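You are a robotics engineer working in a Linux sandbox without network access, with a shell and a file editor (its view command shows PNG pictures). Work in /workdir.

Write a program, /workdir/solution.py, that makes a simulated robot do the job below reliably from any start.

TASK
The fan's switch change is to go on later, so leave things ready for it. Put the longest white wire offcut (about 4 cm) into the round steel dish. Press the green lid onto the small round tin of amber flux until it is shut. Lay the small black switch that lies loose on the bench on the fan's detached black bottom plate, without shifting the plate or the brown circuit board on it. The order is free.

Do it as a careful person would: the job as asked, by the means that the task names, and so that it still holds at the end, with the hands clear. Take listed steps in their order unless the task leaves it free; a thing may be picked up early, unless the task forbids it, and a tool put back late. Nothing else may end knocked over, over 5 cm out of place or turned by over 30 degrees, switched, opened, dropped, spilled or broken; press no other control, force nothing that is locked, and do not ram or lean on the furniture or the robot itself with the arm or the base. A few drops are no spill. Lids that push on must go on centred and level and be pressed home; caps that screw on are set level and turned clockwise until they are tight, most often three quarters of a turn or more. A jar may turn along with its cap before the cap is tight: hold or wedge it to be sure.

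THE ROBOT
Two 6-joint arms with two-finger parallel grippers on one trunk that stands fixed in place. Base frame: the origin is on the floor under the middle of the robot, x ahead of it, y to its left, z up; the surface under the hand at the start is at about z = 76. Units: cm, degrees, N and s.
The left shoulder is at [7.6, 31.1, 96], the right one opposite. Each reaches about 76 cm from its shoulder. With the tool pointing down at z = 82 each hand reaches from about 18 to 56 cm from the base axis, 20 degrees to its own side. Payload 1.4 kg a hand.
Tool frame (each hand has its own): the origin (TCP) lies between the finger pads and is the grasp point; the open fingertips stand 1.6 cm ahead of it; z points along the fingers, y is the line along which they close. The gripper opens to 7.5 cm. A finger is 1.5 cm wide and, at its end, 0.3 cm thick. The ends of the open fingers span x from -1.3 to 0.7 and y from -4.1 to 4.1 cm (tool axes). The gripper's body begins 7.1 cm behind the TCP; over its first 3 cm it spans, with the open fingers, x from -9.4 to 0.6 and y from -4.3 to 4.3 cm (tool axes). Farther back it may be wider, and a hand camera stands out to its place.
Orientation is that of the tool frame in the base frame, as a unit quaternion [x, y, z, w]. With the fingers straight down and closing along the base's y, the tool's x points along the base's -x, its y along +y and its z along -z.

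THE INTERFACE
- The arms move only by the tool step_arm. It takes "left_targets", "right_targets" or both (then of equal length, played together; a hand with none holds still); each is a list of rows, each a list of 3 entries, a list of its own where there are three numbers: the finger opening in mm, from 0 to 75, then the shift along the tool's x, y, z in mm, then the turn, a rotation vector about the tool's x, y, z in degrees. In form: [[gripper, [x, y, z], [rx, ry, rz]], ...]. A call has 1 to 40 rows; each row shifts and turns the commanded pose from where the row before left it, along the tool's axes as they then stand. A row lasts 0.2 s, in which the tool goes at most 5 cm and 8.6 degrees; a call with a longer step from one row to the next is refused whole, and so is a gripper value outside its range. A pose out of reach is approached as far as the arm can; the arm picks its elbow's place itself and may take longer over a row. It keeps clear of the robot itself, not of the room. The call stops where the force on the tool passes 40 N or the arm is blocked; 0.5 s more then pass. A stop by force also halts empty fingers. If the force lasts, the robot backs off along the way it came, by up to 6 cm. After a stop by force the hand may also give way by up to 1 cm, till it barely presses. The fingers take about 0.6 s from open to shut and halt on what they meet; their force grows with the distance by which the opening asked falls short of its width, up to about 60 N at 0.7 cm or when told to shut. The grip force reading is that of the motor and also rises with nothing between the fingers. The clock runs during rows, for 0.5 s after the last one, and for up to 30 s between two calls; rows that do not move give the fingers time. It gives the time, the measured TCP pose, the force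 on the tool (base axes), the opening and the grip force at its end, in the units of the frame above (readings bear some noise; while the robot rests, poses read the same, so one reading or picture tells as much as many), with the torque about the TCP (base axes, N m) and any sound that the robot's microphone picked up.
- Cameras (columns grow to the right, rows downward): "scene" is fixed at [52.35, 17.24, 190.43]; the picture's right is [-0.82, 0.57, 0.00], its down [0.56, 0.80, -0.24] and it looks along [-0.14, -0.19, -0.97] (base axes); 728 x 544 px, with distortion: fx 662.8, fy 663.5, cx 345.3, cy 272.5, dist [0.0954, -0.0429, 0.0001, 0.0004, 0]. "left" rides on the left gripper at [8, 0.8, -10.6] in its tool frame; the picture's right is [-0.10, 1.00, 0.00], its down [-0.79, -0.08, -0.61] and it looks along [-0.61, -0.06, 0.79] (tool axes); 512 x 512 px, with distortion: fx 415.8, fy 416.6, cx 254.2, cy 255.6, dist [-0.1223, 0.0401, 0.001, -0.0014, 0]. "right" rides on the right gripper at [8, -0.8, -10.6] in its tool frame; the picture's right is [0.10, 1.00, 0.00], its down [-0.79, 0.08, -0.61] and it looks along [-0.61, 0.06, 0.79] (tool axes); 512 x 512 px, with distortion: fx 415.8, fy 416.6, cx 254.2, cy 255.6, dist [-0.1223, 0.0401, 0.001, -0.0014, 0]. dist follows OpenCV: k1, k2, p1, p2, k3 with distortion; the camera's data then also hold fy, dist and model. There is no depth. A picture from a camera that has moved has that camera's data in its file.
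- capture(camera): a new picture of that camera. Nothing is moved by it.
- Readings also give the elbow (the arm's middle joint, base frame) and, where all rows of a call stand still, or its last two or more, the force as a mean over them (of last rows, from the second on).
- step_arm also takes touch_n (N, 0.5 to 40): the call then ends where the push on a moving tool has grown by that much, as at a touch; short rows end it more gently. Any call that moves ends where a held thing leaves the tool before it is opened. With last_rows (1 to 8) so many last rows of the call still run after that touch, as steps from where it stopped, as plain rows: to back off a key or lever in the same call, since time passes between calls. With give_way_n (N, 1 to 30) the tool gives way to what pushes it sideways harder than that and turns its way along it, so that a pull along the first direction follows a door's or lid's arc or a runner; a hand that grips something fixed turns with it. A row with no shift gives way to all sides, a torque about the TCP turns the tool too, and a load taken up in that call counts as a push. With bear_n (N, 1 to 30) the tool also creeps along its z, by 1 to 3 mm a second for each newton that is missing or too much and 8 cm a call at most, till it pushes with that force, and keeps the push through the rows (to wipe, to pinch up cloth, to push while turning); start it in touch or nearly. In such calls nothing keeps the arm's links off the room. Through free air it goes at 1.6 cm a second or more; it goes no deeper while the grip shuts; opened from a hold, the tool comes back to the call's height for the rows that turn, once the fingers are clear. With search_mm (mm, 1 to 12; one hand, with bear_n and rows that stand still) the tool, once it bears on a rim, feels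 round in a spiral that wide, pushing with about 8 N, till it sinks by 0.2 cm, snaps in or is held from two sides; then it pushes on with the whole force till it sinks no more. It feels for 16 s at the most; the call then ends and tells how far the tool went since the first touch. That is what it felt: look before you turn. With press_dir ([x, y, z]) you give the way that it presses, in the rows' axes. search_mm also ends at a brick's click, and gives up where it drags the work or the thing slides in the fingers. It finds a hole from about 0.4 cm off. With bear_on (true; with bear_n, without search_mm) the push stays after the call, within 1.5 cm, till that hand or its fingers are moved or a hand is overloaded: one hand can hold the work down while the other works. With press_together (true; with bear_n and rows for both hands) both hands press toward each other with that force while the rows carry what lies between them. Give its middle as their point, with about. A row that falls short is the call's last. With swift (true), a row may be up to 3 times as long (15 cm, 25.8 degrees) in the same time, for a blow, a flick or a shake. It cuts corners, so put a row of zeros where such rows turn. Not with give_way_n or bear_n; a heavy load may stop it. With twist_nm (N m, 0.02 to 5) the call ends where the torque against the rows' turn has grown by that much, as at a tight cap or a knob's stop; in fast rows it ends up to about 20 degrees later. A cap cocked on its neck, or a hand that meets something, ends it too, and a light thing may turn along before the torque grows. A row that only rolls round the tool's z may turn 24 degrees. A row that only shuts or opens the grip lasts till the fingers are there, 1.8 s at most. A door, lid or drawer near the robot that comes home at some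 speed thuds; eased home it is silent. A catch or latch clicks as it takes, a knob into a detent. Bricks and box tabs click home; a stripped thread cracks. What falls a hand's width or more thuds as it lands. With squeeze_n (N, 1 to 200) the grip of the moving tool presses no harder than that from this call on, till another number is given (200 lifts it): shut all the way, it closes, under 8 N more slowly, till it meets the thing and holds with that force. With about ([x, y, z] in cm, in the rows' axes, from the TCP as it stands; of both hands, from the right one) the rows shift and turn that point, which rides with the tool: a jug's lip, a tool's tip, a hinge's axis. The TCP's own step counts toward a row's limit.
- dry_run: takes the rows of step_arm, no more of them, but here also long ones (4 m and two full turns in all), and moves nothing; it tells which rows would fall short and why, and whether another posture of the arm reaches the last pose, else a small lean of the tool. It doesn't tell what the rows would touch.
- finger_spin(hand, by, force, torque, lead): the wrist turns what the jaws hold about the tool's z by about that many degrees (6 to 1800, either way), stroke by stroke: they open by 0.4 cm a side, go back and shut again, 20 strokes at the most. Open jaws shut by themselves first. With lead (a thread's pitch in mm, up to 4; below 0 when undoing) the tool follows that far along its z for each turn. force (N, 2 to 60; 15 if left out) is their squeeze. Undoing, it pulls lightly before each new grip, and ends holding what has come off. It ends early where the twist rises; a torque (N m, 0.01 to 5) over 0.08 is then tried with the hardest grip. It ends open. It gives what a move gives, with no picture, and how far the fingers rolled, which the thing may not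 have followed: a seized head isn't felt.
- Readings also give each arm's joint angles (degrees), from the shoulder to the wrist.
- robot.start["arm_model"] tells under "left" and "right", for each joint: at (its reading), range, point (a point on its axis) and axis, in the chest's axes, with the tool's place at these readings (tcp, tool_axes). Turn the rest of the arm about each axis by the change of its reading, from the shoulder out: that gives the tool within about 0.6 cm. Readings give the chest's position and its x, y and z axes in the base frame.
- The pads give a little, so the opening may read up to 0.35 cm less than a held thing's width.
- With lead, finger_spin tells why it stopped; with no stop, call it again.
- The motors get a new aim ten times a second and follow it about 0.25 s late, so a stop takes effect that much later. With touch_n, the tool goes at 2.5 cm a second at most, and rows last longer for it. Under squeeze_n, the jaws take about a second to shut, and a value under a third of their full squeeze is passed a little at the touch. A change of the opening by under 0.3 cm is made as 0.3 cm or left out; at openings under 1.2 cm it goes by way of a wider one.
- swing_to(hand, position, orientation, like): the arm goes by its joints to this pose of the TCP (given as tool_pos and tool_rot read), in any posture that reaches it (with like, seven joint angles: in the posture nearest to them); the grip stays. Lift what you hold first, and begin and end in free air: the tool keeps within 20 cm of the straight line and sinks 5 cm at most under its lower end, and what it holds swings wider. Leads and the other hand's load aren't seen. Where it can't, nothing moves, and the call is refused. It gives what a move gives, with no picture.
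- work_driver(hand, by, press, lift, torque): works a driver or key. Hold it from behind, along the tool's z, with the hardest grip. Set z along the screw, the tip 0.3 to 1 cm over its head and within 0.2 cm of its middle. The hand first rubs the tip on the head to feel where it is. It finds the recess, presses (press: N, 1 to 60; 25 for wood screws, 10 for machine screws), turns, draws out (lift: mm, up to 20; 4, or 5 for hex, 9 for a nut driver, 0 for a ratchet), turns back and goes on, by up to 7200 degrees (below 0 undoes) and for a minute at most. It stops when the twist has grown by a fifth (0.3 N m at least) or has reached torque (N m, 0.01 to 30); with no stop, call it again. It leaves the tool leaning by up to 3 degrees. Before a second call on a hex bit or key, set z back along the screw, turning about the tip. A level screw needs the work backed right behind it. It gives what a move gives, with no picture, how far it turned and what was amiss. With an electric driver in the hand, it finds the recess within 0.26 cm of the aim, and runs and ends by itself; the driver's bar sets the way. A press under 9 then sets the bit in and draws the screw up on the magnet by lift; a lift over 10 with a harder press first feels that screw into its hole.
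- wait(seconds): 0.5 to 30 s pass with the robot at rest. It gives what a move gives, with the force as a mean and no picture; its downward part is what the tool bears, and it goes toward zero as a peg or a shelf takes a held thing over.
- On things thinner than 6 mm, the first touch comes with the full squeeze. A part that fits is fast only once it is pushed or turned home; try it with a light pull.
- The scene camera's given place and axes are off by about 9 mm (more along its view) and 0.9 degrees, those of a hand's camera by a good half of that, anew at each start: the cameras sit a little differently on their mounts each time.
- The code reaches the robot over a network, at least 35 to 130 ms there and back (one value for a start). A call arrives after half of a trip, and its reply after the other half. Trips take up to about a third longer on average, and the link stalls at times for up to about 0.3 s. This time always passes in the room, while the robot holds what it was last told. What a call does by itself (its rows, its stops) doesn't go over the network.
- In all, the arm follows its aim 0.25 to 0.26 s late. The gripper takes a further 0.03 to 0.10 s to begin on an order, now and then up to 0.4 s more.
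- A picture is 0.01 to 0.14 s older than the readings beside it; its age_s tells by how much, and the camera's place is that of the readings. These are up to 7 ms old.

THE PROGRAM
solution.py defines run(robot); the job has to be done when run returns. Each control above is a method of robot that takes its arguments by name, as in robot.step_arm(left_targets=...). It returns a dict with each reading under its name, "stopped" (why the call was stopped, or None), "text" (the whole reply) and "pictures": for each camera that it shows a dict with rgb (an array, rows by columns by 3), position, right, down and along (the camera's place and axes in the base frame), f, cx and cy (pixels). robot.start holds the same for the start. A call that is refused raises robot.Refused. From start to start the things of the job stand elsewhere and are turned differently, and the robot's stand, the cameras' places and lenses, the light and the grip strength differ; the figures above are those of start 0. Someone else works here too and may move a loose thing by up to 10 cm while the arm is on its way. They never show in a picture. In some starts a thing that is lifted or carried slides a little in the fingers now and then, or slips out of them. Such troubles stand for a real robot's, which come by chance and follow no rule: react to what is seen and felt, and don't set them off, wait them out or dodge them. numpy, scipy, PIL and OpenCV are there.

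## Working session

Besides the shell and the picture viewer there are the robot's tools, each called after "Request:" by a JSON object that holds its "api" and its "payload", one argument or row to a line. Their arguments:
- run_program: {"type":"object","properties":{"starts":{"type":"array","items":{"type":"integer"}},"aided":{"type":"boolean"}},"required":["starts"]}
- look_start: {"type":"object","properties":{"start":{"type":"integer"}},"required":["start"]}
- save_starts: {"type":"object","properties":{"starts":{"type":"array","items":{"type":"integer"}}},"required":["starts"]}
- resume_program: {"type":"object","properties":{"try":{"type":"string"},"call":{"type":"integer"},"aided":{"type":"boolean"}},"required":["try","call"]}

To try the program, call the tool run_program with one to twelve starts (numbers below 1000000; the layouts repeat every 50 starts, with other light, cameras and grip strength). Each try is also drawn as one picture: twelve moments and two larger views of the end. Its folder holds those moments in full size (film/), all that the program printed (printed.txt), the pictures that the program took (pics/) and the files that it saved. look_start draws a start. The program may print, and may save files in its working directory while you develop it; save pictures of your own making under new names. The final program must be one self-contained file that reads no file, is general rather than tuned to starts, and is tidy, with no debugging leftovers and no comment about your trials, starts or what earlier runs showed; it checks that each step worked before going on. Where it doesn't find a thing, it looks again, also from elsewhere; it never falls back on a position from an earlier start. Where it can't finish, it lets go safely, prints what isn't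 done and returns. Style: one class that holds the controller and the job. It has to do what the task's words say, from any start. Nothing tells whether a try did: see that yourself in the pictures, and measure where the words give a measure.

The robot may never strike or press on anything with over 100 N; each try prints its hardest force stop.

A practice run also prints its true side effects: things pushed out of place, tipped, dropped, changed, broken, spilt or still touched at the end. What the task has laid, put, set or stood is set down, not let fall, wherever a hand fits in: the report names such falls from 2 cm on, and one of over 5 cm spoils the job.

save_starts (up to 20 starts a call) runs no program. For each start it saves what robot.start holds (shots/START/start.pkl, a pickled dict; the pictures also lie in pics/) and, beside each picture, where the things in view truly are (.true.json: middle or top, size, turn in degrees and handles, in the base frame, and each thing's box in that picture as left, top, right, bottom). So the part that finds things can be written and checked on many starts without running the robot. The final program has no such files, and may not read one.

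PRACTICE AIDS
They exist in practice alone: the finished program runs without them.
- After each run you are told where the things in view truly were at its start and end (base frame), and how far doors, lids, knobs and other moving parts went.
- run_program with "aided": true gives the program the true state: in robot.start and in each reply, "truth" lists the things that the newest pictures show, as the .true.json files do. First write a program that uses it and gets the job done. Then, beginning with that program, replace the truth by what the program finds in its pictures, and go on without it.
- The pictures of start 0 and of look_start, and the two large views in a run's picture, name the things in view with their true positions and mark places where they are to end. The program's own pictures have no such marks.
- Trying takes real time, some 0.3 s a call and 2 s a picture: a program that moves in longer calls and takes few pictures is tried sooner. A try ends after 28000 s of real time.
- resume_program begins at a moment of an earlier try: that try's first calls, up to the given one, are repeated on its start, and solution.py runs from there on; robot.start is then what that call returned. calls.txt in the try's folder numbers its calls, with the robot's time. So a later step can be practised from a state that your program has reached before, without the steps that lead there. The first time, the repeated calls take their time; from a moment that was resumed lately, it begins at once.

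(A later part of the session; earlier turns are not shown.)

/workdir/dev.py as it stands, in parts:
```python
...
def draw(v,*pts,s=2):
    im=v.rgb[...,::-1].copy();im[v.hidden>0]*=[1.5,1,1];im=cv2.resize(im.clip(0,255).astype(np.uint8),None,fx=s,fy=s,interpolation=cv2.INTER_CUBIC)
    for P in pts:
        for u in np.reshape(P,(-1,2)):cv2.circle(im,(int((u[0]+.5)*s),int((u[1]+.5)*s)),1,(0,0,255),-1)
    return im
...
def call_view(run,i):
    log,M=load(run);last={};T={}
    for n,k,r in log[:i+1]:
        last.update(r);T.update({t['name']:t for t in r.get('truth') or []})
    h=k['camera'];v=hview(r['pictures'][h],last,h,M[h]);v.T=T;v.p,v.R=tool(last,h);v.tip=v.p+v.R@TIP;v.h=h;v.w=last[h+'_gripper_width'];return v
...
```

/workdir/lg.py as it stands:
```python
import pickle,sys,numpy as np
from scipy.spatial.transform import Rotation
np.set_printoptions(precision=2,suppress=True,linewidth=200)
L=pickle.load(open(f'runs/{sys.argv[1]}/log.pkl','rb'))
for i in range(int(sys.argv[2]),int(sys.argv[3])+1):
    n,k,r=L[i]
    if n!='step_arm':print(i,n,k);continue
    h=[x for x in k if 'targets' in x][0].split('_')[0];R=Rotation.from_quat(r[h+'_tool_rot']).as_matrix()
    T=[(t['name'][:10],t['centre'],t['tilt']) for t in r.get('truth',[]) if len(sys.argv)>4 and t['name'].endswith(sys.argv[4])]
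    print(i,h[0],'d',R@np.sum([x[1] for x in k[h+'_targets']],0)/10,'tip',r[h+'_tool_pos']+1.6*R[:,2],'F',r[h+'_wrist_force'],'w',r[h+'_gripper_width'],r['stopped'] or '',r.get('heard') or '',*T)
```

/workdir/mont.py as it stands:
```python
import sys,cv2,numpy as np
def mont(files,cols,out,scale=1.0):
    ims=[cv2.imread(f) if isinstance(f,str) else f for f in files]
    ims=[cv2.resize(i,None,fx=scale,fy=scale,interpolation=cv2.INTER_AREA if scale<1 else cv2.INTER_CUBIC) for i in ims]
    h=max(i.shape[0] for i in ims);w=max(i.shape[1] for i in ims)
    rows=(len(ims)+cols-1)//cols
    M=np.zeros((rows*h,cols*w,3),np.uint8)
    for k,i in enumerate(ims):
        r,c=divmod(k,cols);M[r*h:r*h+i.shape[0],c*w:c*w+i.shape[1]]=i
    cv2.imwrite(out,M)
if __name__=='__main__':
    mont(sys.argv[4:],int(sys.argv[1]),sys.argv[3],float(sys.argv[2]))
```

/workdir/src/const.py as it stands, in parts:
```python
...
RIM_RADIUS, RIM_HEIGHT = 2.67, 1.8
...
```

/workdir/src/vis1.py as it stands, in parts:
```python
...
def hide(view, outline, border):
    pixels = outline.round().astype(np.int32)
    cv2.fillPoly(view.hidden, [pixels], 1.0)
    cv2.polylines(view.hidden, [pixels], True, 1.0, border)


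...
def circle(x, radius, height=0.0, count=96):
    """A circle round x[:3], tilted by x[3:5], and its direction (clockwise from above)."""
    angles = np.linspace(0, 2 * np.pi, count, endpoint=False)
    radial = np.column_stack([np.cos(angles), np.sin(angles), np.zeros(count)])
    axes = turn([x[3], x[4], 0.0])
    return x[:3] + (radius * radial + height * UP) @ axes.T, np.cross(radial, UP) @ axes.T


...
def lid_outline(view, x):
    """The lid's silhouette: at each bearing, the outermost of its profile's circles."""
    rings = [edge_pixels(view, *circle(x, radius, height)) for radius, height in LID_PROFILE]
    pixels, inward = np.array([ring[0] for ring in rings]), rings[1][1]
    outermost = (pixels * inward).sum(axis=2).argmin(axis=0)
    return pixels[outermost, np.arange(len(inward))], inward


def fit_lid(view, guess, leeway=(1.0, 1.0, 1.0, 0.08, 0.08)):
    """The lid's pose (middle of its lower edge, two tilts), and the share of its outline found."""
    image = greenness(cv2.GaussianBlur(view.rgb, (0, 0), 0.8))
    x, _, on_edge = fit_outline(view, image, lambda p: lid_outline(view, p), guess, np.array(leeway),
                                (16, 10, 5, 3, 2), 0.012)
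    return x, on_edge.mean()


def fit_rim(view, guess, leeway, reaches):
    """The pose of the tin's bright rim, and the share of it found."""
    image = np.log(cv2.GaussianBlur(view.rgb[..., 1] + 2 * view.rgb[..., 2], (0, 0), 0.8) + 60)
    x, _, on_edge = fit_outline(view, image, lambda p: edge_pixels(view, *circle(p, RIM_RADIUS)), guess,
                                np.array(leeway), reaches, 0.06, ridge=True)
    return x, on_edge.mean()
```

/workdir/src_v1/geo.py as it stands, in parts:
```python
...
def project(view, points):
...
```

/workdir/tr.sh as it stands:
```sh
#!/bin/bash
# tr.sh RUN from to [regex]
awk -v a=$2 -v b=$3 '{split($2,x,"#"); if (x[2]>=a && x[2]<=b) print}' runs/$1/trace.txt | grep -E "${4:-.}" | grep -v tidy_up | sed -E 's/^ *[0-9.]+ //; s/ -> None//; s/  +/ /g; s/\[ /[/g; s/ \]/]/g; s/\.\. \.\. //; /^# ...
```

```bash
cd /workdir && ./tr.sh 015_start28 88 262 'XX|!!|lower|release|press|lid_over|sight (lid|tin)|choose' 200 | head -70; python3 lg.py 015_start28 150 212 lid | cut -c1-170
```

```text
#90 XX carry Setback('INJECTED drop of lid')
#93 choose left dish [57.48 21.97 77.5] -> <-9,16,0>
#100 choose right plate [57.41 -8.24 80.] -> <23,24,0>
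#108 XX confirm Setback("the switch wasn't seen where it belongs")
#111 choose left lid [33.2 13.2 85.] -> <-32,-0,0>
#114 sight lid view 9.00 -> [32.97 13.84 75.34] y0 s0.91 t[-1.17 1.76] TRUE [33.0, 13.5, 76.4] y93.0 t180
#114 choose left lid [32.97 13.84 75.34] -> <-31,-0,0>
#116 sight lid view 2.50 -> [33.07 13.97 75.57] y0 s0.88 t[0.88 2.34] TRUE [33.0, 13.5, 76.4] y93.0 t180
#118 sight lid view 2.50 -> [32.99 14.04 76.25] y0 s0.97 t[0.19 7.75] TRUE [33.0, 13.5, 76.4] y93.0 t180
#120 sight lid view 2.50 -> [33.02 13.83 76.09] y0 s0.91 t[-2.15 5.88] TRUE [33.0, 13.5, 76.4] y93.0 t180
#131 lower left [33.02 13.83 76.09] 1.50 -> True tip [33.1 13.77 76.15] lag 0.96 w 7.44 F 5.8
#131 sight lid view 2.50 -> [33.02 13.83 76.12] y0 s0.90 t[-2.18 5.84] TRUE [33.0, 13.5, 76.4] y93.0 t180
#138 sight tin view 5.00 -> [26.19 17.87 76.1] y0 s0.69 t[0.19 4.62] TRUE [26.2, 17.3, 76.9] y-70.0 t0
#141 lid_over_rim left [26.19 17.87 77.9] -> [26.24 17.92 81.75 0.01 0.08] [26.08 17.61 77.88] tip [26.25 17.93 81.78] lag -0.02 w 5.76 F 0.2 TRUE lid-tin [-0.1 0.3 5.1] t179 askew 0.2
#144 lid_over_rim left [26.08 17.61 77.88] -> [26.1 17.63 80.67 0. 0.07] [26.16 17.59 77.88] tip [26.11 17.64 80.69] lag 0.26 w 5.76 F 2.0 TRUE lid-tin [-0.3 0.1 4.] t180 askew 0.6
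#146 lid_over_rim left [26.16 17.59 77.88] -> [26.19 17.5 79.91 0.01 0.07] [26.2 17.61 77.87] tip [26.21 17.5 79.91] lag 0.18 w 5.76 F 1.9 TRUE lid-tin [-0.2 -0.1 3.2] t180 askew 0.8
#157 lower left [26.38 17.6 77.87] 1.80 -> True tip [26.32 17.62 77.9] lag 0.91 w 5.76 F 8.5 TRUE lid-tin [-0.1 0. 1.3] t180
#160 release left tip [25.91 17.87 81.04] lag -0.44 w 7.12 F -4.5 TRUE lid-tin [-0.1 0. 1.3] t180
#161 sight lid view 2.50 -> [26.02 17.64 77.91] y0 s0.90 t[-1.91 5.67] TRUE [26.1, 17.3, 78.2] y93.0 t180
#175 lower left [26.28 17.49 78.69] 1.50 -> True tip [26.36 17.45 78.11] lag 0.97 w 0.00 F 9.9 TRUE lid-tin [-0.1 0. 1.3] t180
#187 press_lid left tip [25.86 17.87 80.98] lag -0.38 w 0.00 F -1.2 TRUE lid-tin [-0.1 0. 1.3] t180
#188 sight lid view 2.50 -> [26.27 17.57 77.35] y0 s0.80 t[-1.3 0.51] TRUE [26.1, 17.3, 78.2] y93.0 t180
#199 lower left [26.52 17.41 78.13] 1.50 -> True tip [26.59 17.37 78.11] lag 0.78 w 0.00 F 7.1 TRUE lid-tin [-0.1 0. 1.3] t180
#211 press_lid left tip [26.08 17.66 80.84] lag -0.48 w 0.00 F -1.9 TRUE lid-tin [-0.1 0. 1.3] t180
#211 XX shut_tin Setback("the lid didn't snap home")
#214 choose right switch [19.6 9.65 85.] -> <71,10,0>
#216 !! ["right hand out of reach, approached as far as the arm can: row 2 (row 2: the arm would meet the robot's body; short by 1.1 cm and 0.0 degrees)"]
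#216 XX pick Setback('the right arm fell short')
#219 choose left lid [25.8 17. 85.] -> <-33,-0,0>
#222 sight lid view 9.00 -> [26.09 17.61 77.42] y0 s0.98 t[0.64 3.16] TRUE [26.1, 17.3, 78.2] y93.0 t180
#222 choose left lid [26.09 17.61 77.42] -> <-32,-0,0>
#224 sight lid view 2.50 -> [26.18 17.65 77.33] y0 s0.95 t[-0.68 2.13] TRUE [26.1, 17.3, 78.2] y93.0 t180
#226 sight lid view 2.50 -> [26.13 17.66 77.82] y0 s0.93 t[-1.57 5.26] TRUE [26.1, 17.3, 78.2] y93.0 t180
#228 sight lid view 2.50 -> [26.19 17.6 77.84] y0 s0.89 t[-1.02 5.32] TRUE [26.1, 17.3, 78.2] y93.0 t180
#236 lower left [26.19 17.6 77.84] 0.00 -> False tip [26.15 17.62 77.74] lag 0.22 w 7.48 F 2.2 TRUE lid-tin [-0.1 0. 1.3] t180
#236 sight lid view 2.50 -> [26.19 17.6 77.84] y0 s0.89 t[-1.02 5.31] TRUE [26.1, 17.3, 78.2] y93.0 t180
#253 lower left [34. 0. 76.] 1.50 -> True tip [34.04 -0.2 76.31] lag 1.27 w 5.72 F 5.9
#256 release left tip [33.59 0.14 78.77] lag -0.78 w 7.12 F -0.9
#258 XX shut_tin Setback('the lid sat askew on the tin')
#259 choose right switch [20.2 -0.85 85.] -> <64,0,0>
#261 !! ["right hand out of reach, approached as far as the arm can: row 2 (row 2: the arm would meet the robot's body; short by 1.5 cm and 0.0 degrees)"]
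#261 XX pick Setback('the right arm fell short')
150 l d [ 0.07  0.01 -0.25] tip [26.26 17.55 78.97] F [-0.5, -1.1, 1.0] w 5.76   ('flux tin l', [26.1, 17.2, 79.2], 180)
151 l d [ 0.06  0.03 -0.25] tip [26.34 17.55 78.78] F [-0.7, -1.2, 1.7] w 5.76   ('flux tin l', [26.1, 17.2, 79.1], 180)
152 l d [ 0.02  0.03 -0.25] tip [26.33 17.52 78.58] F [-0.6, -0.5, 1.5] w 5.76   ('flux tin l', [26.1, 17.2, 78.8], 180)
153 l d [ 0.02  0.04 -0.25] tip [26.32 17.54 78.25] F [-0.8, -1.1, 0.8] w 5.76   ('flux tin l', [26.1, 17.2, 78.5], 180)
154 l d [ 0.03  0.03 -0.25] tip [26.4  17.6  78.01] F [2.4, -1.9, 1.4] w 5.76   ('flux tin l', [26.2, 17.2, 78.3], 180)
155 l d [-0.01  0.   -0.25] tip [26.32 17.64 77.95] F [-1.5, -0.2, 4.2] w 5.76   ('flux tin l', [26.1, 17.3, 78.2], 180)
156 l d [ 0.03 -0.02 -0.25] tip [26.33 17.63 77.94] F [-0.7, -1.0, 5.8] w 5.76   ('flux tin l', [26.1, 17.3, 78.2], 180)
157 l d [ 0.03 -0.01 -0.25] tip [26.32 17.62 77.9 ] F [-2.7, 0.8, 8.5] w 5.76   ('flux tin l', [26.1, 17.3, 78.2], 180)
158 l d [-0.  -0.   0.5] tip [26.31 17.63 77.92] F [-0.4, 0.0, 4.3] w 5.76   ('flux tin l', [26.1, 17.3, 78.2], 180)
159 l d [ 0. -0.  0.] tip [26.19 17.7  77.71] F [0.2, 0.4, 1.4] w 7.12  
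160 l d [ 0.05 -0.07  4.  ] tip [25.91 17.87 81.04] F [-0.6, 0.6, -4.5] w 7.12  
161 capture {'camera': 'left'}
162 l d [ 0.03 -0.03  2.  ] tip [25.93 17.96 83.  ] F [0.0, -0.1, -3.4] w 7.12  
163 l d [ 0. -0.  0.] tip [25.97 17.85 83.16] F [-1.2, -0.3, -0.5] w 0.0  
164 l d [ 0.06 -0.16 -3.59] tip [26.41 17.49 80.1 ] F [-0.5, -0.1, 1.5] w 0.0  
165 l d [-0.06  0.   -0.25] tip [26.44 17.39 79.87] F [1.0, 1.0, 2.7] w 0.0  
166 l d [-0.08  0.05 -0.25] tip [26.33 17.48 79.64] F [0.6, 0.2, 2.3] w 0.0  
167 l d [-0.02  0.01 -0.25] tip [26.24 17.56 79.43] F [0.8, -0.2, 1.4] w 0.0  
168 l d [ 0.02 -0.03 -0.25] tip [26.24 17.53 79.12] F [1.1, 0.3, 1.8] w 0.0  
169 l d [ 0.02 -0.02 -0.25] tip [26.29 17.46 78.9 ] F [1.2, 0.8, 1.8] w 0.0  
170 l d [-0.    0.02 -0.25] tip [26.26 17.47 78.67] F [0.7, 0.7, 1.8] w 0.0  
171 l d [ 0.01  0.01 -0.25] tip [26.29 17.47 78.39] F [0.2, -0.6, 2.1] w 0.0  
172 l d [-0.    0.01 -0.25] tip [26.34 17.45 78.17] F [1.1, 0.3, 2.0] w 0.0  
173 l d [-0.03  0.02 -0.25] tip [26.35 17.43 78.12] F [1.3, -0.5, 4.5] w 0.0   ('flux tin l', [26.1, 17.3, 78.2], 180)
174 l d [-0.03  0.03 -0.25] tip [26.37 17.46 78.12] F [1.7, -0.6, 5.7] w 0.0   ('flux tin l', [26.1, 17.3, 78.2], 180)
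175 l d [-0.05  0.01 -0.25] tip [26.36 17.45 78.11] F [0.7, -0.4, 9.9] w 0.0   ('flux tin l', [26.1, 17.3, 78.2], 180)
176 l d [ 0.   -0.   -0.35] tip [26.34 17.42 78.11] F [2.6, -0.5, 11.1] w 0.0   ('flux tin l', [26.1, 17.3, 78.2], 180)
177 l d [ 0.01  0.02 -0.35] tip [26.34 17.42 78.11] F [0.2, 0.9, 14.6] w 0.0   ('flux tin l', [26.1, 17.3, 78.2], 180)
178 l d [ 0.02  0.02 -0.35] tip [26.35 17.43 78.1 ] F [-1.5, 0.7, 18.3] w 0.0   ('flux tin l', [26.1, 17.3, 78.2], 180)
179 l d [ 0.01  0.01 -0.35] tip [26.37 17.47 78.1 ] F [-2.4, 0.9, 22.1] w 0.0   ('flux tin l', [26.1, 17.3, 78.2], 180)
180 l d [-0.01 -0.01 -0.35] tip [26.37 17.47 78.1 ] F [-1.0, 0.4, 25.4] w 0.0   ('flux tin l', [26.1, 17.3, 78.2], 180)
181 l d [-0.01 -0.01 -0.35] tip [26.37 17.46 78.09] F [-1.9, 1.3, 27.2] w 0.0   ('flux tin l', [26.1, 17.3, 78.2], 180)
182 l d [-0.01 -0.   -0.35] tip [26.28 17.49 77.97] F [-2.1, -0.5, 29.1] w 0.0   ('flux tin l', [26.1, 17.3, 78.2], 180)
183 l d [ 0.04 -0.02 -0.35] tip [26.19 17.51 77.87] F [-1.3, 2.0, 31.5] w 0.0   ('flux tin l', [26.1, 17.3, 78.2], 180)
184 l d [ 0.1  -0.03 -0.35] tip [26.05 17.65 77.81] F [-0.5, -0.2, 32.2] w 0.0   ('flux tin l', [26.1, 17.3, 78.2], 180)
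185 l d [ 0.18 -0.11 -0.36] tip [26.11 17.6  77.86] F [-2.0, 1.4, 34.8] w 0.0   ('flux tin l', [26.1, 17.3, 78.2], 180)
186 l d [-0.26  0.17  4.22] tip [26.34 17.46 78.14] F [5.4, -2.5, 3.7] w 0.0   ('flux tin l', [26.1, 17.3, 78.2], 180)
187 l d [ 0.03 -0.03  3.5 ] tip [25.86 17.87 80.98] F [-0.5, 0.4, -1.2] w 0.0  
188 capture {'camera': 'left'}
189 l d [ 0.02 -0.01  2.  ] tip [25.82 17.74 82.97] F [1.9, 0.1, -3.1] w 0.0  
190 l d [ 0. -0.  0.] tip [25.83 17.75 83.  ] F [-0.5, -0.6, -1.8] w 0.0  
191 l d [ 0.44 -0.19 -4.03] tip [26.6  17.37 79.6 ] F [0.6, -0.6, 2.2] w 0.0  
192 l d [-0.04  0.02 -0.25] tip [26.62 17.36 79.29] F [0.2, -0.9, 1.9] w 0.0  
193 l d [-0.05  0.03 -0.25] tip [26.58 17.41 79.01] F [-2.4, -0.4, 2.7] w 0.0  
194 l d [-0.03  0.   -0.25] tip [26.56 17.4  78.83] F [0.2, -0.7, 2.1] w 0.0  
195 l d [-0.02  0.01 -0.25] tip [26.44 17.43 78.56] F [-1.6, 0.4, 0.7] w 0.0  
196 l d [ 0.04 -0.01 -0.25] tip [26.57 17.41 78.3 ] F [-0.8, -0.6, 1.9] w 0.0  
197 l d [-0.02  0.   -0.25] tip [26.59 17.38 78.12] F [2.1, -0.2, 2.4] w 0.0   ('flux tin l', [26.1, 17.3, 78.2], 180)
198 l d [-0.03  0.02 -0.25] tip [26.6  17.38 78.12] F [-0.1, -1.1, 3.8] w 0.0   ('flux tin l', [26.1, 17.3, 78.2], 180)
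199 l d [-0.04  0.02 -0.25] tip [26.59 17.37 78.11] F [1.1, -0.9, 7.1] w 0.0   ('flux tin l', [26.1, 17.3, 78.2], 180)
200 l d [ 0.   -0.   -0.35] tip [26.58 17.34 78.1 ] F [1.1, -1.0, 10.8] w 0.0   ('flux tin l', [26.1, 17.3, 78.2], 180)
201 l d [ 0.01  0.02 -0.35] tip [26.56 17.32 78.1 ] F [-2.1, 1.6, 14.5] w 0.0   ('flux tin l', [26.1, 17.3, 78.2], 180)
202 l d [ 0.02  0.03 -0.35] tip [26.62 17.39 78.09] F [-2.0, 1.0, 15.8] w 0.0   ('flux tin l', [26.1, 17.3, 78.2], 180)
203 l d [-0.01 -0.01 -0.35] tip [26.59 17.34 78.09] F [-0.3, 0.0, 19.2] w 0.0   ('flux tin l', [26.1, 17.3, 78.2], 180)
204 l d [ 0.    0.02 -0.35] tip [26.6  17.37 78.08] F [-1.0, 0.7, 24.2] w 0.0   ('flux tin l', [26.1, 17.3, 78.2], 180)
205 l d [-0.   -0.   -0.35] tip [26.6  17.36 78.08] F [-1.9, 1.6, 25.9] w 0.0   ('flux tin l', [26.1, 17.3, 78.2], 180)
206 l d [-0.    0.01 -0.35] tip [26.58 17.36 78.06] F [-1.5, 0.7, 27.5] w 0.0   ('flux tin l', [26.1, 17.3, 78.2], 180)
207 l d [ 0.    0.01 -0.35] tip [26.45 17.44 77.87] F [-1.7, 0.5, 30.3] w 0.0   ('flux tin l', [26.1, 17.3, 78.2], 180)
208 l d [ 0.08 -0.04 -0.35] tip [26.43 17.46 77.86] F [-1.8, 1.1, 32.4] w 0.0   ('flux tin l', [26.1, 17.3, 78.2], 180)
209 l d [ 0.09 -0.05 -0.35] tip [26.35 17.5  77.82] F [-1.3, 1.5, 34.1] w 0.0   ('flux tin l', [26.1, 17.3, 78.2], 180)
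210 l d [-0.16  0.03  3.99] tip [26.59 17.36 78.12] F [4.7, -2.6, 3.3] w 0.0   ('flux tin l', [26.1, 17.3, 78.2], 180)
211 l d [ 0.04 -0.02  3.5 ] tip [26.08 17.66 80.84] F [-0.1, -1.0, -1.9] w 0.0   ('flux tin l', [26.1, 17.3, 78.2], 180)
212 l d [ 0.1  -0.05  7.68] tip [26.14 17.67 88.59] F [0.1, 1.7, -2.1] w 0.0   ('flux tin l', [26.1, 17.3, 78.2], 180)
```

```bash
cd /workdir && ./tr.sh 015_start27 28 230 'XX|!!|survey|lower|release|press|pick|carry|sight (lid|tin|plate)|match' 260 | cut -c1-260; python3 lg.py 015_start27 55 66 lid | cut -c1-400
```

```text
#28 XX carry Setback('INJECTED drop of wire')
#31 survey plate [64.1 -8.9 76.] y21 s0.96; dish [58.6 23.8 76.] y0 s0.66; lid [37. -3.6 76.] y0 s0.41; tin [49. 12.2 76.] y0 s0.78; wire [25.74 -39.82 76.] y178 s0.14; switch [23.95 -17.2 76.] y0 s0.08
#34 XX sight Setback("the switch isn't where it was")
#37 survey plate [64.1 -8.9 76.] y21 s0.97; dish [58.6 23.8 76.] y0 s0.67; lid [37. -3.8 76.] y0 s0.42; tin [49. 12.2 76.] y0 s0.78; switch [34.3 -12.1 76.] y0 s0.08
#40 sight lid view 9.00 -> [38.22 -1.98 76.15] y0 s1.00 t[-2.2 -1.46] TRUE [38.0, -0.6, 76.4] y-100.0 t0
#42 sight lid view 2.50 -> [38.24 -1.62 76.06] y0 s1.00 t[-1.57 -1.08] TRUE [38.0, -0.6, 76.4] y-100.0 t0
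#44 sight lid view 2.50 -> [38.22 -1.56 76.04] y0 s1.00 t[-2.42 -1.52] TRUE [38.0, -0.6, 76.4] y-100.0 t0
#46 sight lid view 2.50 -> [38.18 -1.5 76.08] y0 s1.00 t[-2.57 -1.52] TRUE [38.0, -0.6, 76.4] y-100.0 t0
#57 lower left [38.18 -1.5 76.08] 1.50 -> True tip [38.2 -1.53 76.26] lag 1.27 w 7.48 F 5.9
#57 sight lid view 2.50 -> [38.18 -1.5 75.95] y0 s1.00 t[-2.56 -1.47] TRUE [38.0, -0.6, 76.4] y-100.0 t0
#61 pick left lid .. tip [37.75 -1.33 78.38] lag -0.94 w 5.72 F -2.6
#62 !! ['stopped in row 11 (left hand): the held thing left the tool; the commanded pose is now the measured one']
#62 XX carry Setback('stopped in row 11 (left hand): the held thing left the tool; the commanded pose is now the measured one')
#65 survey plate [64.1 -8.9 76.] y24 s0.96; dish [58.6 23.8 76.] y0 s0.66; lid [48.2 9.4 76.] y0 s0.44; wire [26.11 -32.77 76.] y-179 s0.10; switch [34.3 -12.1 76.] y0 s0.07
#69 match_wire [57.28 26.83 76.] y175 s0.84
#72 survey plate [64.1 -8.9 76.] y24 s0.97; dish [58.6 23.8 76.] y0 s0.66; lid [48.2 9.4 76.] y0 s0.44; switch [34.3 -12.1 76.] y0 s0.08
#91 lower right [35.85 -7.61 76.] 1.50 -> True tip [36.1 -7.39 76.62] lag 0.72 w 3.16 F 9.6 TRUE lid-tin [-0.7 -2.7 0.7] t24
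#106 lower right [35.76 -7.97 76.19] 1.50 -> True tip [35.88 -7.9 76.64] lag 0.55 w 3.16 F 8.4 TRUE lid-tin [-0.7 -2.7 0.7] t24
#110 pick right switch .. tip [35.65 -8.27 78.91] lag -0.79 w 1.32 F -3.7
#113 XX carry Setback('INJECTED drop of switch')
#116 survey plate [64.1 -8.9 76.] y21 s0.96; dish [58.6 23.8 76.] y0 s0.67; lid [48.2 9.4 76.] y0 s0.44; switch [22.9 10.85 76.] y0 s0.07
#119 sight lid view 9.00 -> [50.46 11.64 77.01] y0 s0.96 t[20.17 -9.87] TRUE [49.7, 12.5, 77.6] y-92.0 t24
#121 sight lid view 2.50 -> [50.36 12.12 76.85] y0 s0.97 t[19.91 -9.92] TRUE [49.7, 12.5, 77.6] y-92.0 t24
#123 sight lid view 2.50 -> [50. 12.08 77.04] y0 s0.99 t[20.55 -8.28] TRUE [49.7, 12.5, 77.6] y-92.0 t24
#125 sight lid view 2.50 -> [49.96 12.07 77.04] y0 s1.00 t[20.01 -8.08] TRUE [49.7, 12.5, 77.6] y-92.0 t24
#134 lower left [49.96 12.07 77.04] 0.00 -> True tip [50. 12. 77.67] lag 1.18 w 7.44 F 6.6 TRUE lid-tin [-0.7 -2.7 0.7] t24
#134 sight lid view 2.50 -> [49.96 12.07 76.98] y0 s1.00 t[20.05 -8.05] TRUE [49.7, 12.5, 77.6] y-92.0 t24
#138 pick left lid .. tip [49.95 11.97 80.53] lag -0.19 w 5.88 F 0.4
#140 carry left [34. 0. 79.2] <-47,5,22> tip [34.04 -0. 79.21] lag 0.01 w 5.84 F 0.6
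#146 lower left [34. 0. 76.] 1.50 -> True tip [34.07 0.01 77.52] lag 1.15 w 5.84 F 5.6
#149 release left tip [33.84 0.67 80.23] lag -0.65 w 7.24 F -2.3
#151 XX shut_tin Setback('the lid sat askew on the tin')
#152 survey plate [64.1 -8.9 76.] y24 s0.95; dish [58.6 24. 76.] y0 s0.66; lid [33.4 -2. 76.] y0 s0.43; tin [49. 12.2 76.] y0 s0.78; switch [22.9 10.85 76.] y0 s0.07
#156 match_switch [60.08 -1.27 76.] y115 s0.22
#158 match_switch [61.65 0.22 76.] y105 s0.14
#160 match_switch [59.84 -0.99 76.] y90 s0.14
#160 XX confirm Setback("the switch wasn't seen where it belongs")
#163 survey plate [64.1 -8.9 76.] y24 s0.95; dish [58.6 23.8 76.] y0 s0.67; lid [33.4 -2. 76.] y0 s0.43; tin [49. 12.2 76.] y0 s0.78; switch [22.75 11. 76.] y0 s0.08
#166 sight lid view 9.00 -> [34.4 -0.3 76.14] y0 s1.00 t[-1.95 -1.2] TRUE [34.3, 1.2, 76.4] y-114.0 t0
#168 sight lid view 2.50 -> [34.42 0.14 76.08] y0 s1.00 t[-0.51 -0.21] TRUE [34.3, 1.2, 76.4] y-114.0 t0
#170 sight lid view 2.50 -> [34.42 0.22 76.07] y0 s1.00 t[-1.37 -1.11] TRUE [34.3, 1.2, 76.4] y-114.0 t0
#172 sight lid view 2.50 -> [34.4 0.28 76.09] y0 s1.00 t[-1.67 -1.19] TRUE [34.3, 1.2, 76.4] y-114.0 t0
#183 lower left [34.4 0.28 76.09] 1.50 -> True tip [34.4 0.28 76.26] lag 1.24 w 7.48 F 6.4
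#183 sight lid view 2.50 -> [34.4 0.28 75.94] y0 s1.00 t[-1.65 -1.18] TRUE [34.3, 1.2, 76.4] y-114.0 t0
#187 pick left lid .. tip [34.05 0.59 78.43] lag -0.89 w 5.84 F -2.6
#188 carry left [51.87 13.19 82.8] <-21,6,-0> tip [52.03 12.98 83.3] lag 0.50 w 5.76 F -1.0
#189 sight tin view 5.00 -> [50.99 14.87 75.91] y0 s0.69 t[-0.69 -1.74] TRUE [50.4, 15.2, 76.9] y-99.0 t0
#202 XX lid_over_rim Setback("the tin isn't under the lid")
#204 carry left [34.48 0.34 79.51] <-47,6,-0> tip [34.62 0.46 78.91] lag -0.60 w 5.68 F 0.1
#218 lower left [34.48 0.34 76.31] 1.50 -> True tip [34.64 -0.03 76.59] lag 1.03 w 5.68 F 4.7
#221 release left tip [34.04 0.54 79.29] lag -0.78 w 7.12 F -1.5
#224 survey plate [64.1 -8.9 76.] y24 s0.95; dish [58.6 24. 76.] y0 s0.66; lid [33.6 -2. 76.] y0 s0.43; tin [49. 12.2 76.] y0 s0.78; switch [22.9 10.85 76.] y0 s0.08
#227 XX sight Setback("the switch isn't where it was")
#230 survey plate [64.1 -8.9 76.] y24 s0.95; dish [58.6 24. 76.] y0 s0.67; lid [33.8 -2. 76.] y0 s0.43; tin [49. 12.2 76.] y0 s0.79; switch [50.65 9.95 76.] y0 s0.04
55 l d [-0.01 -0.   -0.25] tip [38.23 -1.48 76.3 ] F [-0.9, 0.8, 3.1] w 7.52   ('flux tin l', [38.0, -0.6, 76.4], 0)
56 l d [-0.02 -0.01 -0.25] tip [38.21 -1.53 76.29] F [1.8, -1.3, 4.0] w 7.48   ('flux tin l', [38.0, -0.6, 76.4], 0)
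57 l d [-0.01  0.01 -0.25] tip [38.2  -1.53 76.26] F [1.6, -1.4, 5.9] w 7.48   ('flux tin l', [38.0, -0.6, 76.4], 0)
58 l d [-0.01  0.    0.6 ] tip [38.18 -1.56 76.32] F [2.5, -0.7, 2.4] w 7.52   ('flux tin l', [38.0, -0.6, 76.4], 0)
59 l d [-0. -0.  0.] tip [38.12 -1.61 76.31] F [3.3, -3.2, 3.3] w 6.88   ('flux tin l', [38.0, -0.6, 76.4], 0)
60 l d [-0. -0.  0.] tip [38.1  -1.67 76.3 ] F [2.2, -1.5, 2.5] w 5.72   ('flux tin l', [37.9, -0.7, 76.4], 0)
61 l d [ 0.21 -0.2   3.73] tip [37.75 -1.33 78.38] F [4.4, -5.1, -2.6] w 5.72   ('flux tin l', [37.6, -0.4, 78.4], 1)
62 l d [10.09 17.41  3.54] tip [51.89 13.   82.92] F [2.1, -0.8, 0.6] w 2.76 stopped in row 11 (left hand): the held thing left the tool; the commanded pose is now the measured one  ('flux tin l', [49.7, 12.5, 77.6], 24)
63 l d [ 0.02 -0.02  6.08] tip [52.   12.98 88.29] F [8.5, -2.9, 0.5] w 0.0   ('flux tin l', [49.7, 12.5, 77.6], 24)
64 l d [-36.16  22.24  11.82] tip [24.95 47.98 98.09] F [-4.7, -4.6, -3.8] w 7.48   ('flux tin l', [49.7, 12.5, 77.6], 24)
65 capture {'camera': 'scene'}
66 l d [ 25.21 -30.87  -4.26] tip [56.66 23.9  89.23] F [2.6, -0.3, 0.9] w 2.08   ('flux tin l', [49.7, 12.5, 77.6], 24)
```

```bash
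cd /workdir && ./tr.sh 015_start26 100 140 . 330 | cut -c1-330; python3 lg.py 015_start26 116 135 | cut -c1-300
```

```text
#102 survey plate [60.2 -10.1 76.] y21 s0.99; dish [54.8 23.4 76.] y0 s0.78; lid [38.2 2.8 76.] y0 s0.42; tin [35.6 5.4 76.] y0 s0.54; wire [22.23 -34.23 76.] y178 s0.10; switch [49.9 35. 76.] y0 s0.12
#102 choose right plate [56.64 -6.43 80.] -> <25,24,0>
#106 match_switch [53.8 -8.91 76.] y35 s0.23
#108 match_switch [52.81 -8. 76.] y110 s0.30
#110 match_switch [54.01 -7.12 76.] y95 s0.29
#110 XX confirm Setback("the switch wasn't seen where it belongs")
#113 survey plate [60.2 -10.1 76.] y21 s0.99; dish [54.8 23.4 76.] y0 s0.77; lid [38.2 2.8 76.] y0 s0.42; tin [35.4 5.4 76.] y0 s0.53; wire [27.49 -34.32 76.] y174 s0.16; switch [49.9 35. 76.] y0 s0.12
#113 choose left lid [38.2 2.8 85.] -> <-40,10,0>
#116 sight lid view 9.00 -> [38. 2.18 76.73] y0 s1.00 t[16.31 17.93] TRUE [38.2, 1.8, 77.5] y-98.0 t23
#116 choose left lid [38. 2.18 76.73] -> <-41,-0,0>
#118 sight lid view 2.50 -> [37.88 2.32 77.14] y0 s0.99 t[16.8 18.5] TRUE [38.2, 1.8, 77.5] y-98.0 t23
#119 !! ['left hand out of reach, approached as far as the arm can: row 3 (row 3: joint 4 at its end (1 is at the shoulder); short by 0.7 cm and 5.0 degrees)']
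#119 XX pick Setback('the left arm fell short')
#120 !! ['left hand out of reach, approached as far as the arm can: row 1 (row 1: joint 4 at its end (1 is at the shoulder); short by 2.1 cm and 0.0 degrees)']
#121 !! ['left hand out of reach, approached as far as the arm can: row 1 (row 1: joint 4 at its end (1 is at the shoulder); short by 0.9 cm and 0.0 degrees)']
#122 !! ['left hand out of reach, approached as far as the arm can: row 1 (row 1: joint 4 at its end (1 is at the shoulder); short by 2.0 cm and 0.0 degrees)']
#123 !! ['left hand out of reach, approached as far as the arm can: row 1 (row 1: joint 4 at its end (1 is at the shoulder); short by 2.0 cm and 0.0 degrees)']
#124 survey plate [60.5 -10.1 76.] y21 s0.76; dish [55. 23.4 76.] y0 s0.80; lid [38. 2.8 76.] y0 s0.34; tin [35.6 5.2 76.] y0 s0.63; wire [25.23 6.82 76.] y49 s0.09; switch [27.55 3.8 76.] y0 s0.07
#124 choose left dish [56.49 23.2 77.5] -> <-8,16,0>
#125 !! ['left hand out of reach, approached as far as the arm can: row 1 (row 1: joint 4 at its end (1 is at the shoulder); short by 1.7 cm and 0.0 degrees)']
#125 XX stow_wire Setback('the left arm fell short')
#126 !! ['left hand out of reach, approached as far as the arm can: row 1 (row 1: joint 4 at its end (1 is at the shoulder); short by 1.5 cm and 0.0 degrees)']
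#127 !! ['left hand out of reach, approached as far as the arm can: row 1 (row 1: joint 4 at its end (1 is at the shoulder); short by 1.4 cm and 0.0 degrees)']
#128 !! ['left hand out of reach, approached as far as the arm can: row 1 (row 1: joint 4 at its end (1 is at the shoulder); short by 2.5 cm and 0.0 degrees)']
#129 !! ['left hand out of reach, approached as far as the arm can: row 1 (row 1: joint 4 at its end (1 is at the shoulder); short by 2.4 cm and 0.0 degrees)']
#130 survey plate [60.5 -9.8 76.] y24 s0.85; dish [55.4 23.2 76.] y0 s0.80; lid [38. 2.6 76.] y0 s0.33; tin [35.6 5.2 76.] y0 s0.62; wire [44.16 2.21 76.] y142 s0.12; switch [25.9 4.55 76.] y0 s0.06
#130 choose right switch [25.9 4.55 85.] -> <60,10,0>
#131 !! ['right hand out of reach, approached as far as the arm can: row 15 (row 15: the arm would meet the other arm; short by 1.2 cm and 2.0 degrees)']
#131 XX pick Setback("the right arm didn't follow")
#132 !! ['left hand out of reach, approached as far as the arm can: row 1 (row 1: joint 4 at its end (1 is at the shoulder); short by 1.9 cm and 0.0 degrees)']
#133 !! ['left hand out of reach, approached as far as the arm can: row 1 (row 1: joint 4 at its end (1 is at the shoulder); short by 1.7 cm and 0.0 degrees)']
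#134 !! ['left hand out of reach, approached as far as the arm can: row 1 (row 1: joint 4 at its end (1 is at the shoulder); short by 0.9 cm and 0.0 degrees)']
#135 !! ['left hand out of reach, approached as far as the arm can: row 1 (row 1: joint 4 at its end (1 is at the shoulder); short by 0.6 cm and 0.0 degrees)']
#136 survey plate [60.5 -10.1 76.] y21 s0.86; dish [55.4 23.2 76.] y0 s0.80; lid [37.8 2.6 76.] y0 s0.31; tin [35.6 5.2 76.] y0 s0.57; wire [27.41 -34.32 76.] y176 s0.17; switch [28. -14.8 76.] y0 s0.09
#136 choose left lid [37.8 2.6 85.] -> <-41,10,0>
#138 !! ['left hand out of reach, approached as far as the arm can: row 4 (row 4: the arm would meet the other arm; short by 0.3 cm and 3.0 degrees)']
#138 XX pick Setback('the left arm fell short')
#139 !! ['left hand out of reach, approached as far as the arm can: row 1 (row 1: the arm would meet the other arm; short by 1.3 cm and 2.0 degrees)']
#140 !! ['left hand out of reach, approached as far as the arm can: row 1 (row 1: the arm would meet the other arm; short by 1.7 cm and 2.0 degrees)']
116 capture {'camera': 'left'}
117 l d [ 1.9  -2.41 -0.94] tip [38.07  2.43 84.78] F [-7.2, 6.4, -0.1] w 7.49  
118 capture {'camera': 'left'}
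119 l d [ 0.4  -0.32 -3.61] tip [38.04  2.25 83.39] F [-4.6, 4.8, 0.5] w 7.49  
120 l d [ 0.04 -0.06  5.96] tip [37.74  2.52 83.35] F [8.7, -6.1, 0.2] w 7.49  
121 l d [-0.02  0.01  6.01] tip [37.63  2.64 83.77] F [6.0, -4.5, -0.3] w 7.49  
122 l d [-0.07  0.05  5.59] tip [37.47  2.75 84.75] F [5.3, -4.6, -0.1] w 7.49  
123 l d [-0.01  0.    4.6 ] tip [37.37  2.84 84.98] F [3.2, -2.9, -0.9] w 7.49  
124 capture {'camera': 'scene'}
125 l d [-0.03  0.03  4.37] tip [37.34  2.98 85.45] F [9.6, -8.0, 0.0] w 7.49  
126 l d [-0.03  0.02  3.9 ] tip [37.23  2.94 85.82] F [4.7, -2.1, -0.2] w 7.49  
127 l d [-0.03  0.01  3.53] tip [37.13  3.1  86.41] F [-7.4, 5.8, -2.7] w 7.49  
128 l d [ 0.   -0.01  2.94] tip [37.    3.19 86.55] F [-1.6, 1.7, -1.3] w 7.49  
129 l d [-0.05  0.04  2.8 ] tip [37.03  3.15 87.17] F [5.9, -4.8, 0.3] w 7.49  
130 capture {'camera': 'scene'}
131 r d [-23.86  39.63  -9.38] tip [24.36 -4.87 90.3 ] F [-3.1, -4.0, -1.4] w 7.49  
132 l d [-0.01  0.    2.19] tip [36.96  3.24 87.38] F [3.2, -2.4, -0.7] w 7.49  
133 l d [-0.02  0.02  1.98] tip [36.86  3.26 87.83] F [10.8, -7.5, 2.2] w 7.49  
134 l d [-0.02  0.01  1.53] tip [36.75  3.39 88.44] F [9.7, -7.7, 2.1] w 7.49  
135 l d [-0.    0.    0.91] tip [36.66  3.48 88.67] F [-0.8, 1.0, -1.4] w 7.49  
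```

```bash
cd /workdir && ./tr.sh 015_start29 28 60 . 200; python3 lg.py 015_start29 29 33 | cut -c1-200;  ./tr.sh 015_start27 188 202 . 230; ./tr.sh 015_start27 280 346 'XX|sight|search|choose|!!' 200
```

```text
#31 XX carry Setback('INJECTED drop of wire')
#33 carry left [43.95 20.33 78.97] <-112,8,0> tip [44.08 20.28 79.49] lag 0.52 w 0.07 F 1.8
#45 lower left [43.95 20.33 75.77] 1.50 -> True tip [44.02 20.26 75.71] lag 0.97 w 0.07 F 5.4
#48 release left tip [43.47 20.46 78.57] lag -0.67 w 1.46 F -2.3
#48 set_down left [43.95 20.33 75.77] <-112,8,0> tip [43.47 20.46 78.57] lag -0.67 w 1.46 F -2.3
#51 survey plate [62.3 -7.1 76.] y21 s0.95; dish [57. 26.4 76.] y0 s0.59; lid [28.6 -3. 76.] y0 s0.44; tin [40. 19.8 76.] y0 s1.04; wire [37.2 18.87 76.] y107 s0.22; switch [42.55 -14.2 76.] y0 s0.14
#51 choose right switch [42.55 -14.2 85.] -> <23,0,0>
#54 sight switch view 9.00 -> [40.89 -13.9 76.] y120 s0.65 TRUE [41.0, -14.0, 76.7] y122.0 t16
#54 choose right plate [57.05 -3.06 80.] -> <28,28,-0>
#54 choose right switch [40.89 -13.9 76.] -> <-240,15,0>
#56 sight switch view 2.50 -> [40.57 -14.08 76.] y120 s0.55 TRUE [41.0, -14.0, 76.7] y122.0 t16
#58 sight switch view 2.50 -> [40.57 -13.94 76.] y120 s0.51 TRUE [41.0, -14.0, 76.7] y122.0 t16
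#60 sight switch view 2.50 -> [40.57 -13.94 76.] y120 s0.50 TRUE [41.0, -14.0, 76.7] y122.0 t16
29 l d [-1.67  8.05  0.65] tip [51.15 27.06 82.5 ] F [0.8, -0.1, -0.1] w 0.32  
30 l d [-0.  0.  0.] tip [51.16 27.09 82.49] F [-5.0, -1.3, 0.3] w 1.82  
31 l d [-0.  0.  0.] tip [51.26 27.19 82.5 ] F [-1.8, 0.5, 0.4] w 0.07  
32 l d [-8.03  1.71 -0.71] tip [43.78 20.5  80.97] F [3.1, -0.2, 0.1] w 0.07  
33 l d [ 0.03 -0.01 -2.45] tip [44.08 20.28 79.49] F [1.3, 1.2, 1.8] w 0.07  
#188 carry left [51.87 13.19 82.8] <-21,6,-0> tip [52.03 12.98 83.3] lag 0.50 w 5.76 F -1.0
#189 sight tin view 5.00 -> [50.99 14.87 75.91] y0 s0.69 t[-0.69 -1.74] TRUE [50.4, 15.2, 76.9] y-99.0 t0
#192 lid_over_rim left [50.99 14.87 77.71] -> [50.97 14.85 80.94 -0.01 -0.02] [50.84 14.92 77.67] tip [50.95 14.87 81.45] lag -0.32 w 5.76 F -1.0 TRUE lid-tin [0.1 -0.1 4.7] t1 askew 0.8
#196 lid_over_rim left [50.84 14.92 77.67] -> [50.84 14.96 80.1 -0.01 -0.02] [50.79 14.91 77.67] tip [50.85 14.97 80.57] lag -0.34 w 5.76 F -0.7 TRUE lid-tin [0.1 0. 3.9] t1 askew 0.8
#202 XX lid_over_rim Setback("the tin isn't under the lid")
#305 !! ['heard: snap']
#310 choose right switch [23.65 -17.2 85.] -> <36,0,0>
#313 XX sight Setback("the switch isn't where it was")
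#334 XX search Setback("the switch wasn't found")
#335 choose right switch [23.8 -17.2 85.] -> <36,0,0>
#338 XX sight Setback("the switch isn't where it was")
#341 choose right switch [22.9 10.85 85.] -> <68,10,-0>
#344 XX sight Setback("the switch isn't where it was")
```

```bash
cd /workdir && rm -f v/*.png && cat > t30.py <<'E'
from dev import *
ims=[]
for run,i,rim,tilt,lidg in [('015_start27',196,[50.84,14.92,77.67],[-.69,-1.74],[50.84,14.96,80.1,-.01,-.02]),('015_start27',202,[50.79,14.91,77.67],[-.69,-1.74],None)]:
    v=call_view(run,i)
    if lidg is None: lidg=np.r_[v.tip-[0,0,.47],-.01,-.02]
    lid,f=fit_lid(v,np.array(lidg),(0.5,0.5,0.3,0.08,0.08)); o=lid_outline(v,lid)[0]; hide(v,o,7)
    x,g=fit_rim(v,np.r_[rim,np.radians(tilt)],(0.4,0.4,0.04,0.002,0.002),(8,4,2)); print(lid,f,x,g,v.T.get('flux tin',{}).get('centre'),v.T['flux tin lid']['centre'])
    v.hidden*=0
    ims.append(draw(v,o,project(v,circle(x,RIM_RADIUS)[0]),s=2)[100:900,150:900])
cv2.imwrite('v/a.png',np.hstack(ims))
E
python3 t30.py; python3 lg.py 015_start27 196 202 lid | cut -c1-200
```

```text
[50.85 14.96 80.1  -0.01 -0.02] 0.7916666666666666 [50.8  14.91 77.66 -0.01 -0.03] 0.3020833333333333 [50.4, 15.2, 76.9] [50.5, 15.2, 80.8]
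[50.61 14.95 78.95 -0.02 -0.03] 0.71875 [50.8  14.79 77.67 -0.01 -0.03] 0.13541666666666666 [50.4, 15.2, 76.9] [50.2, 15.3, 79.6]
196 capture {'camera': 'left'}
197 l d [-0.04 -0.05 -0.44] tip [51.12 14.87 80.55] F [2.4, -0.6, 0.2] w 5.76   ('flux tin l', [50.7, 15.2, 80.7], 1)
198 l d [-0.29  0.05 -0.43] tip [50.65 15.05 79.61] F [10.2, -3.7, -0.2] w 5.76   ('flux tin l', [50.2, 15.3, 79.7], 1)
199 l d [ 0.14 -0.12 -0.  ] tip [50.54 14.97 79.56] F [-2.6, 1.1, -0.9] w 5.76   ('flux tin l', [50.2, 15.4, 79.7], 1)
200 l d [ 0.24 -0.04  0.  ] tip [51.15 14.81 80.12] F [-8.0, 1.9, -0.5] w 5.76   ('flux tin l', [50.8, 15.1, 80.3], 0)
201 l d [-0.32  0.11 -0.13] tip [50.63 14.95 79.43] F [4.6, -1.7, -0.4] w 5.76   ('flux tin l', [50.2, 15.3, 79.6], 1)
202 capture {'camera': 'left'}
```

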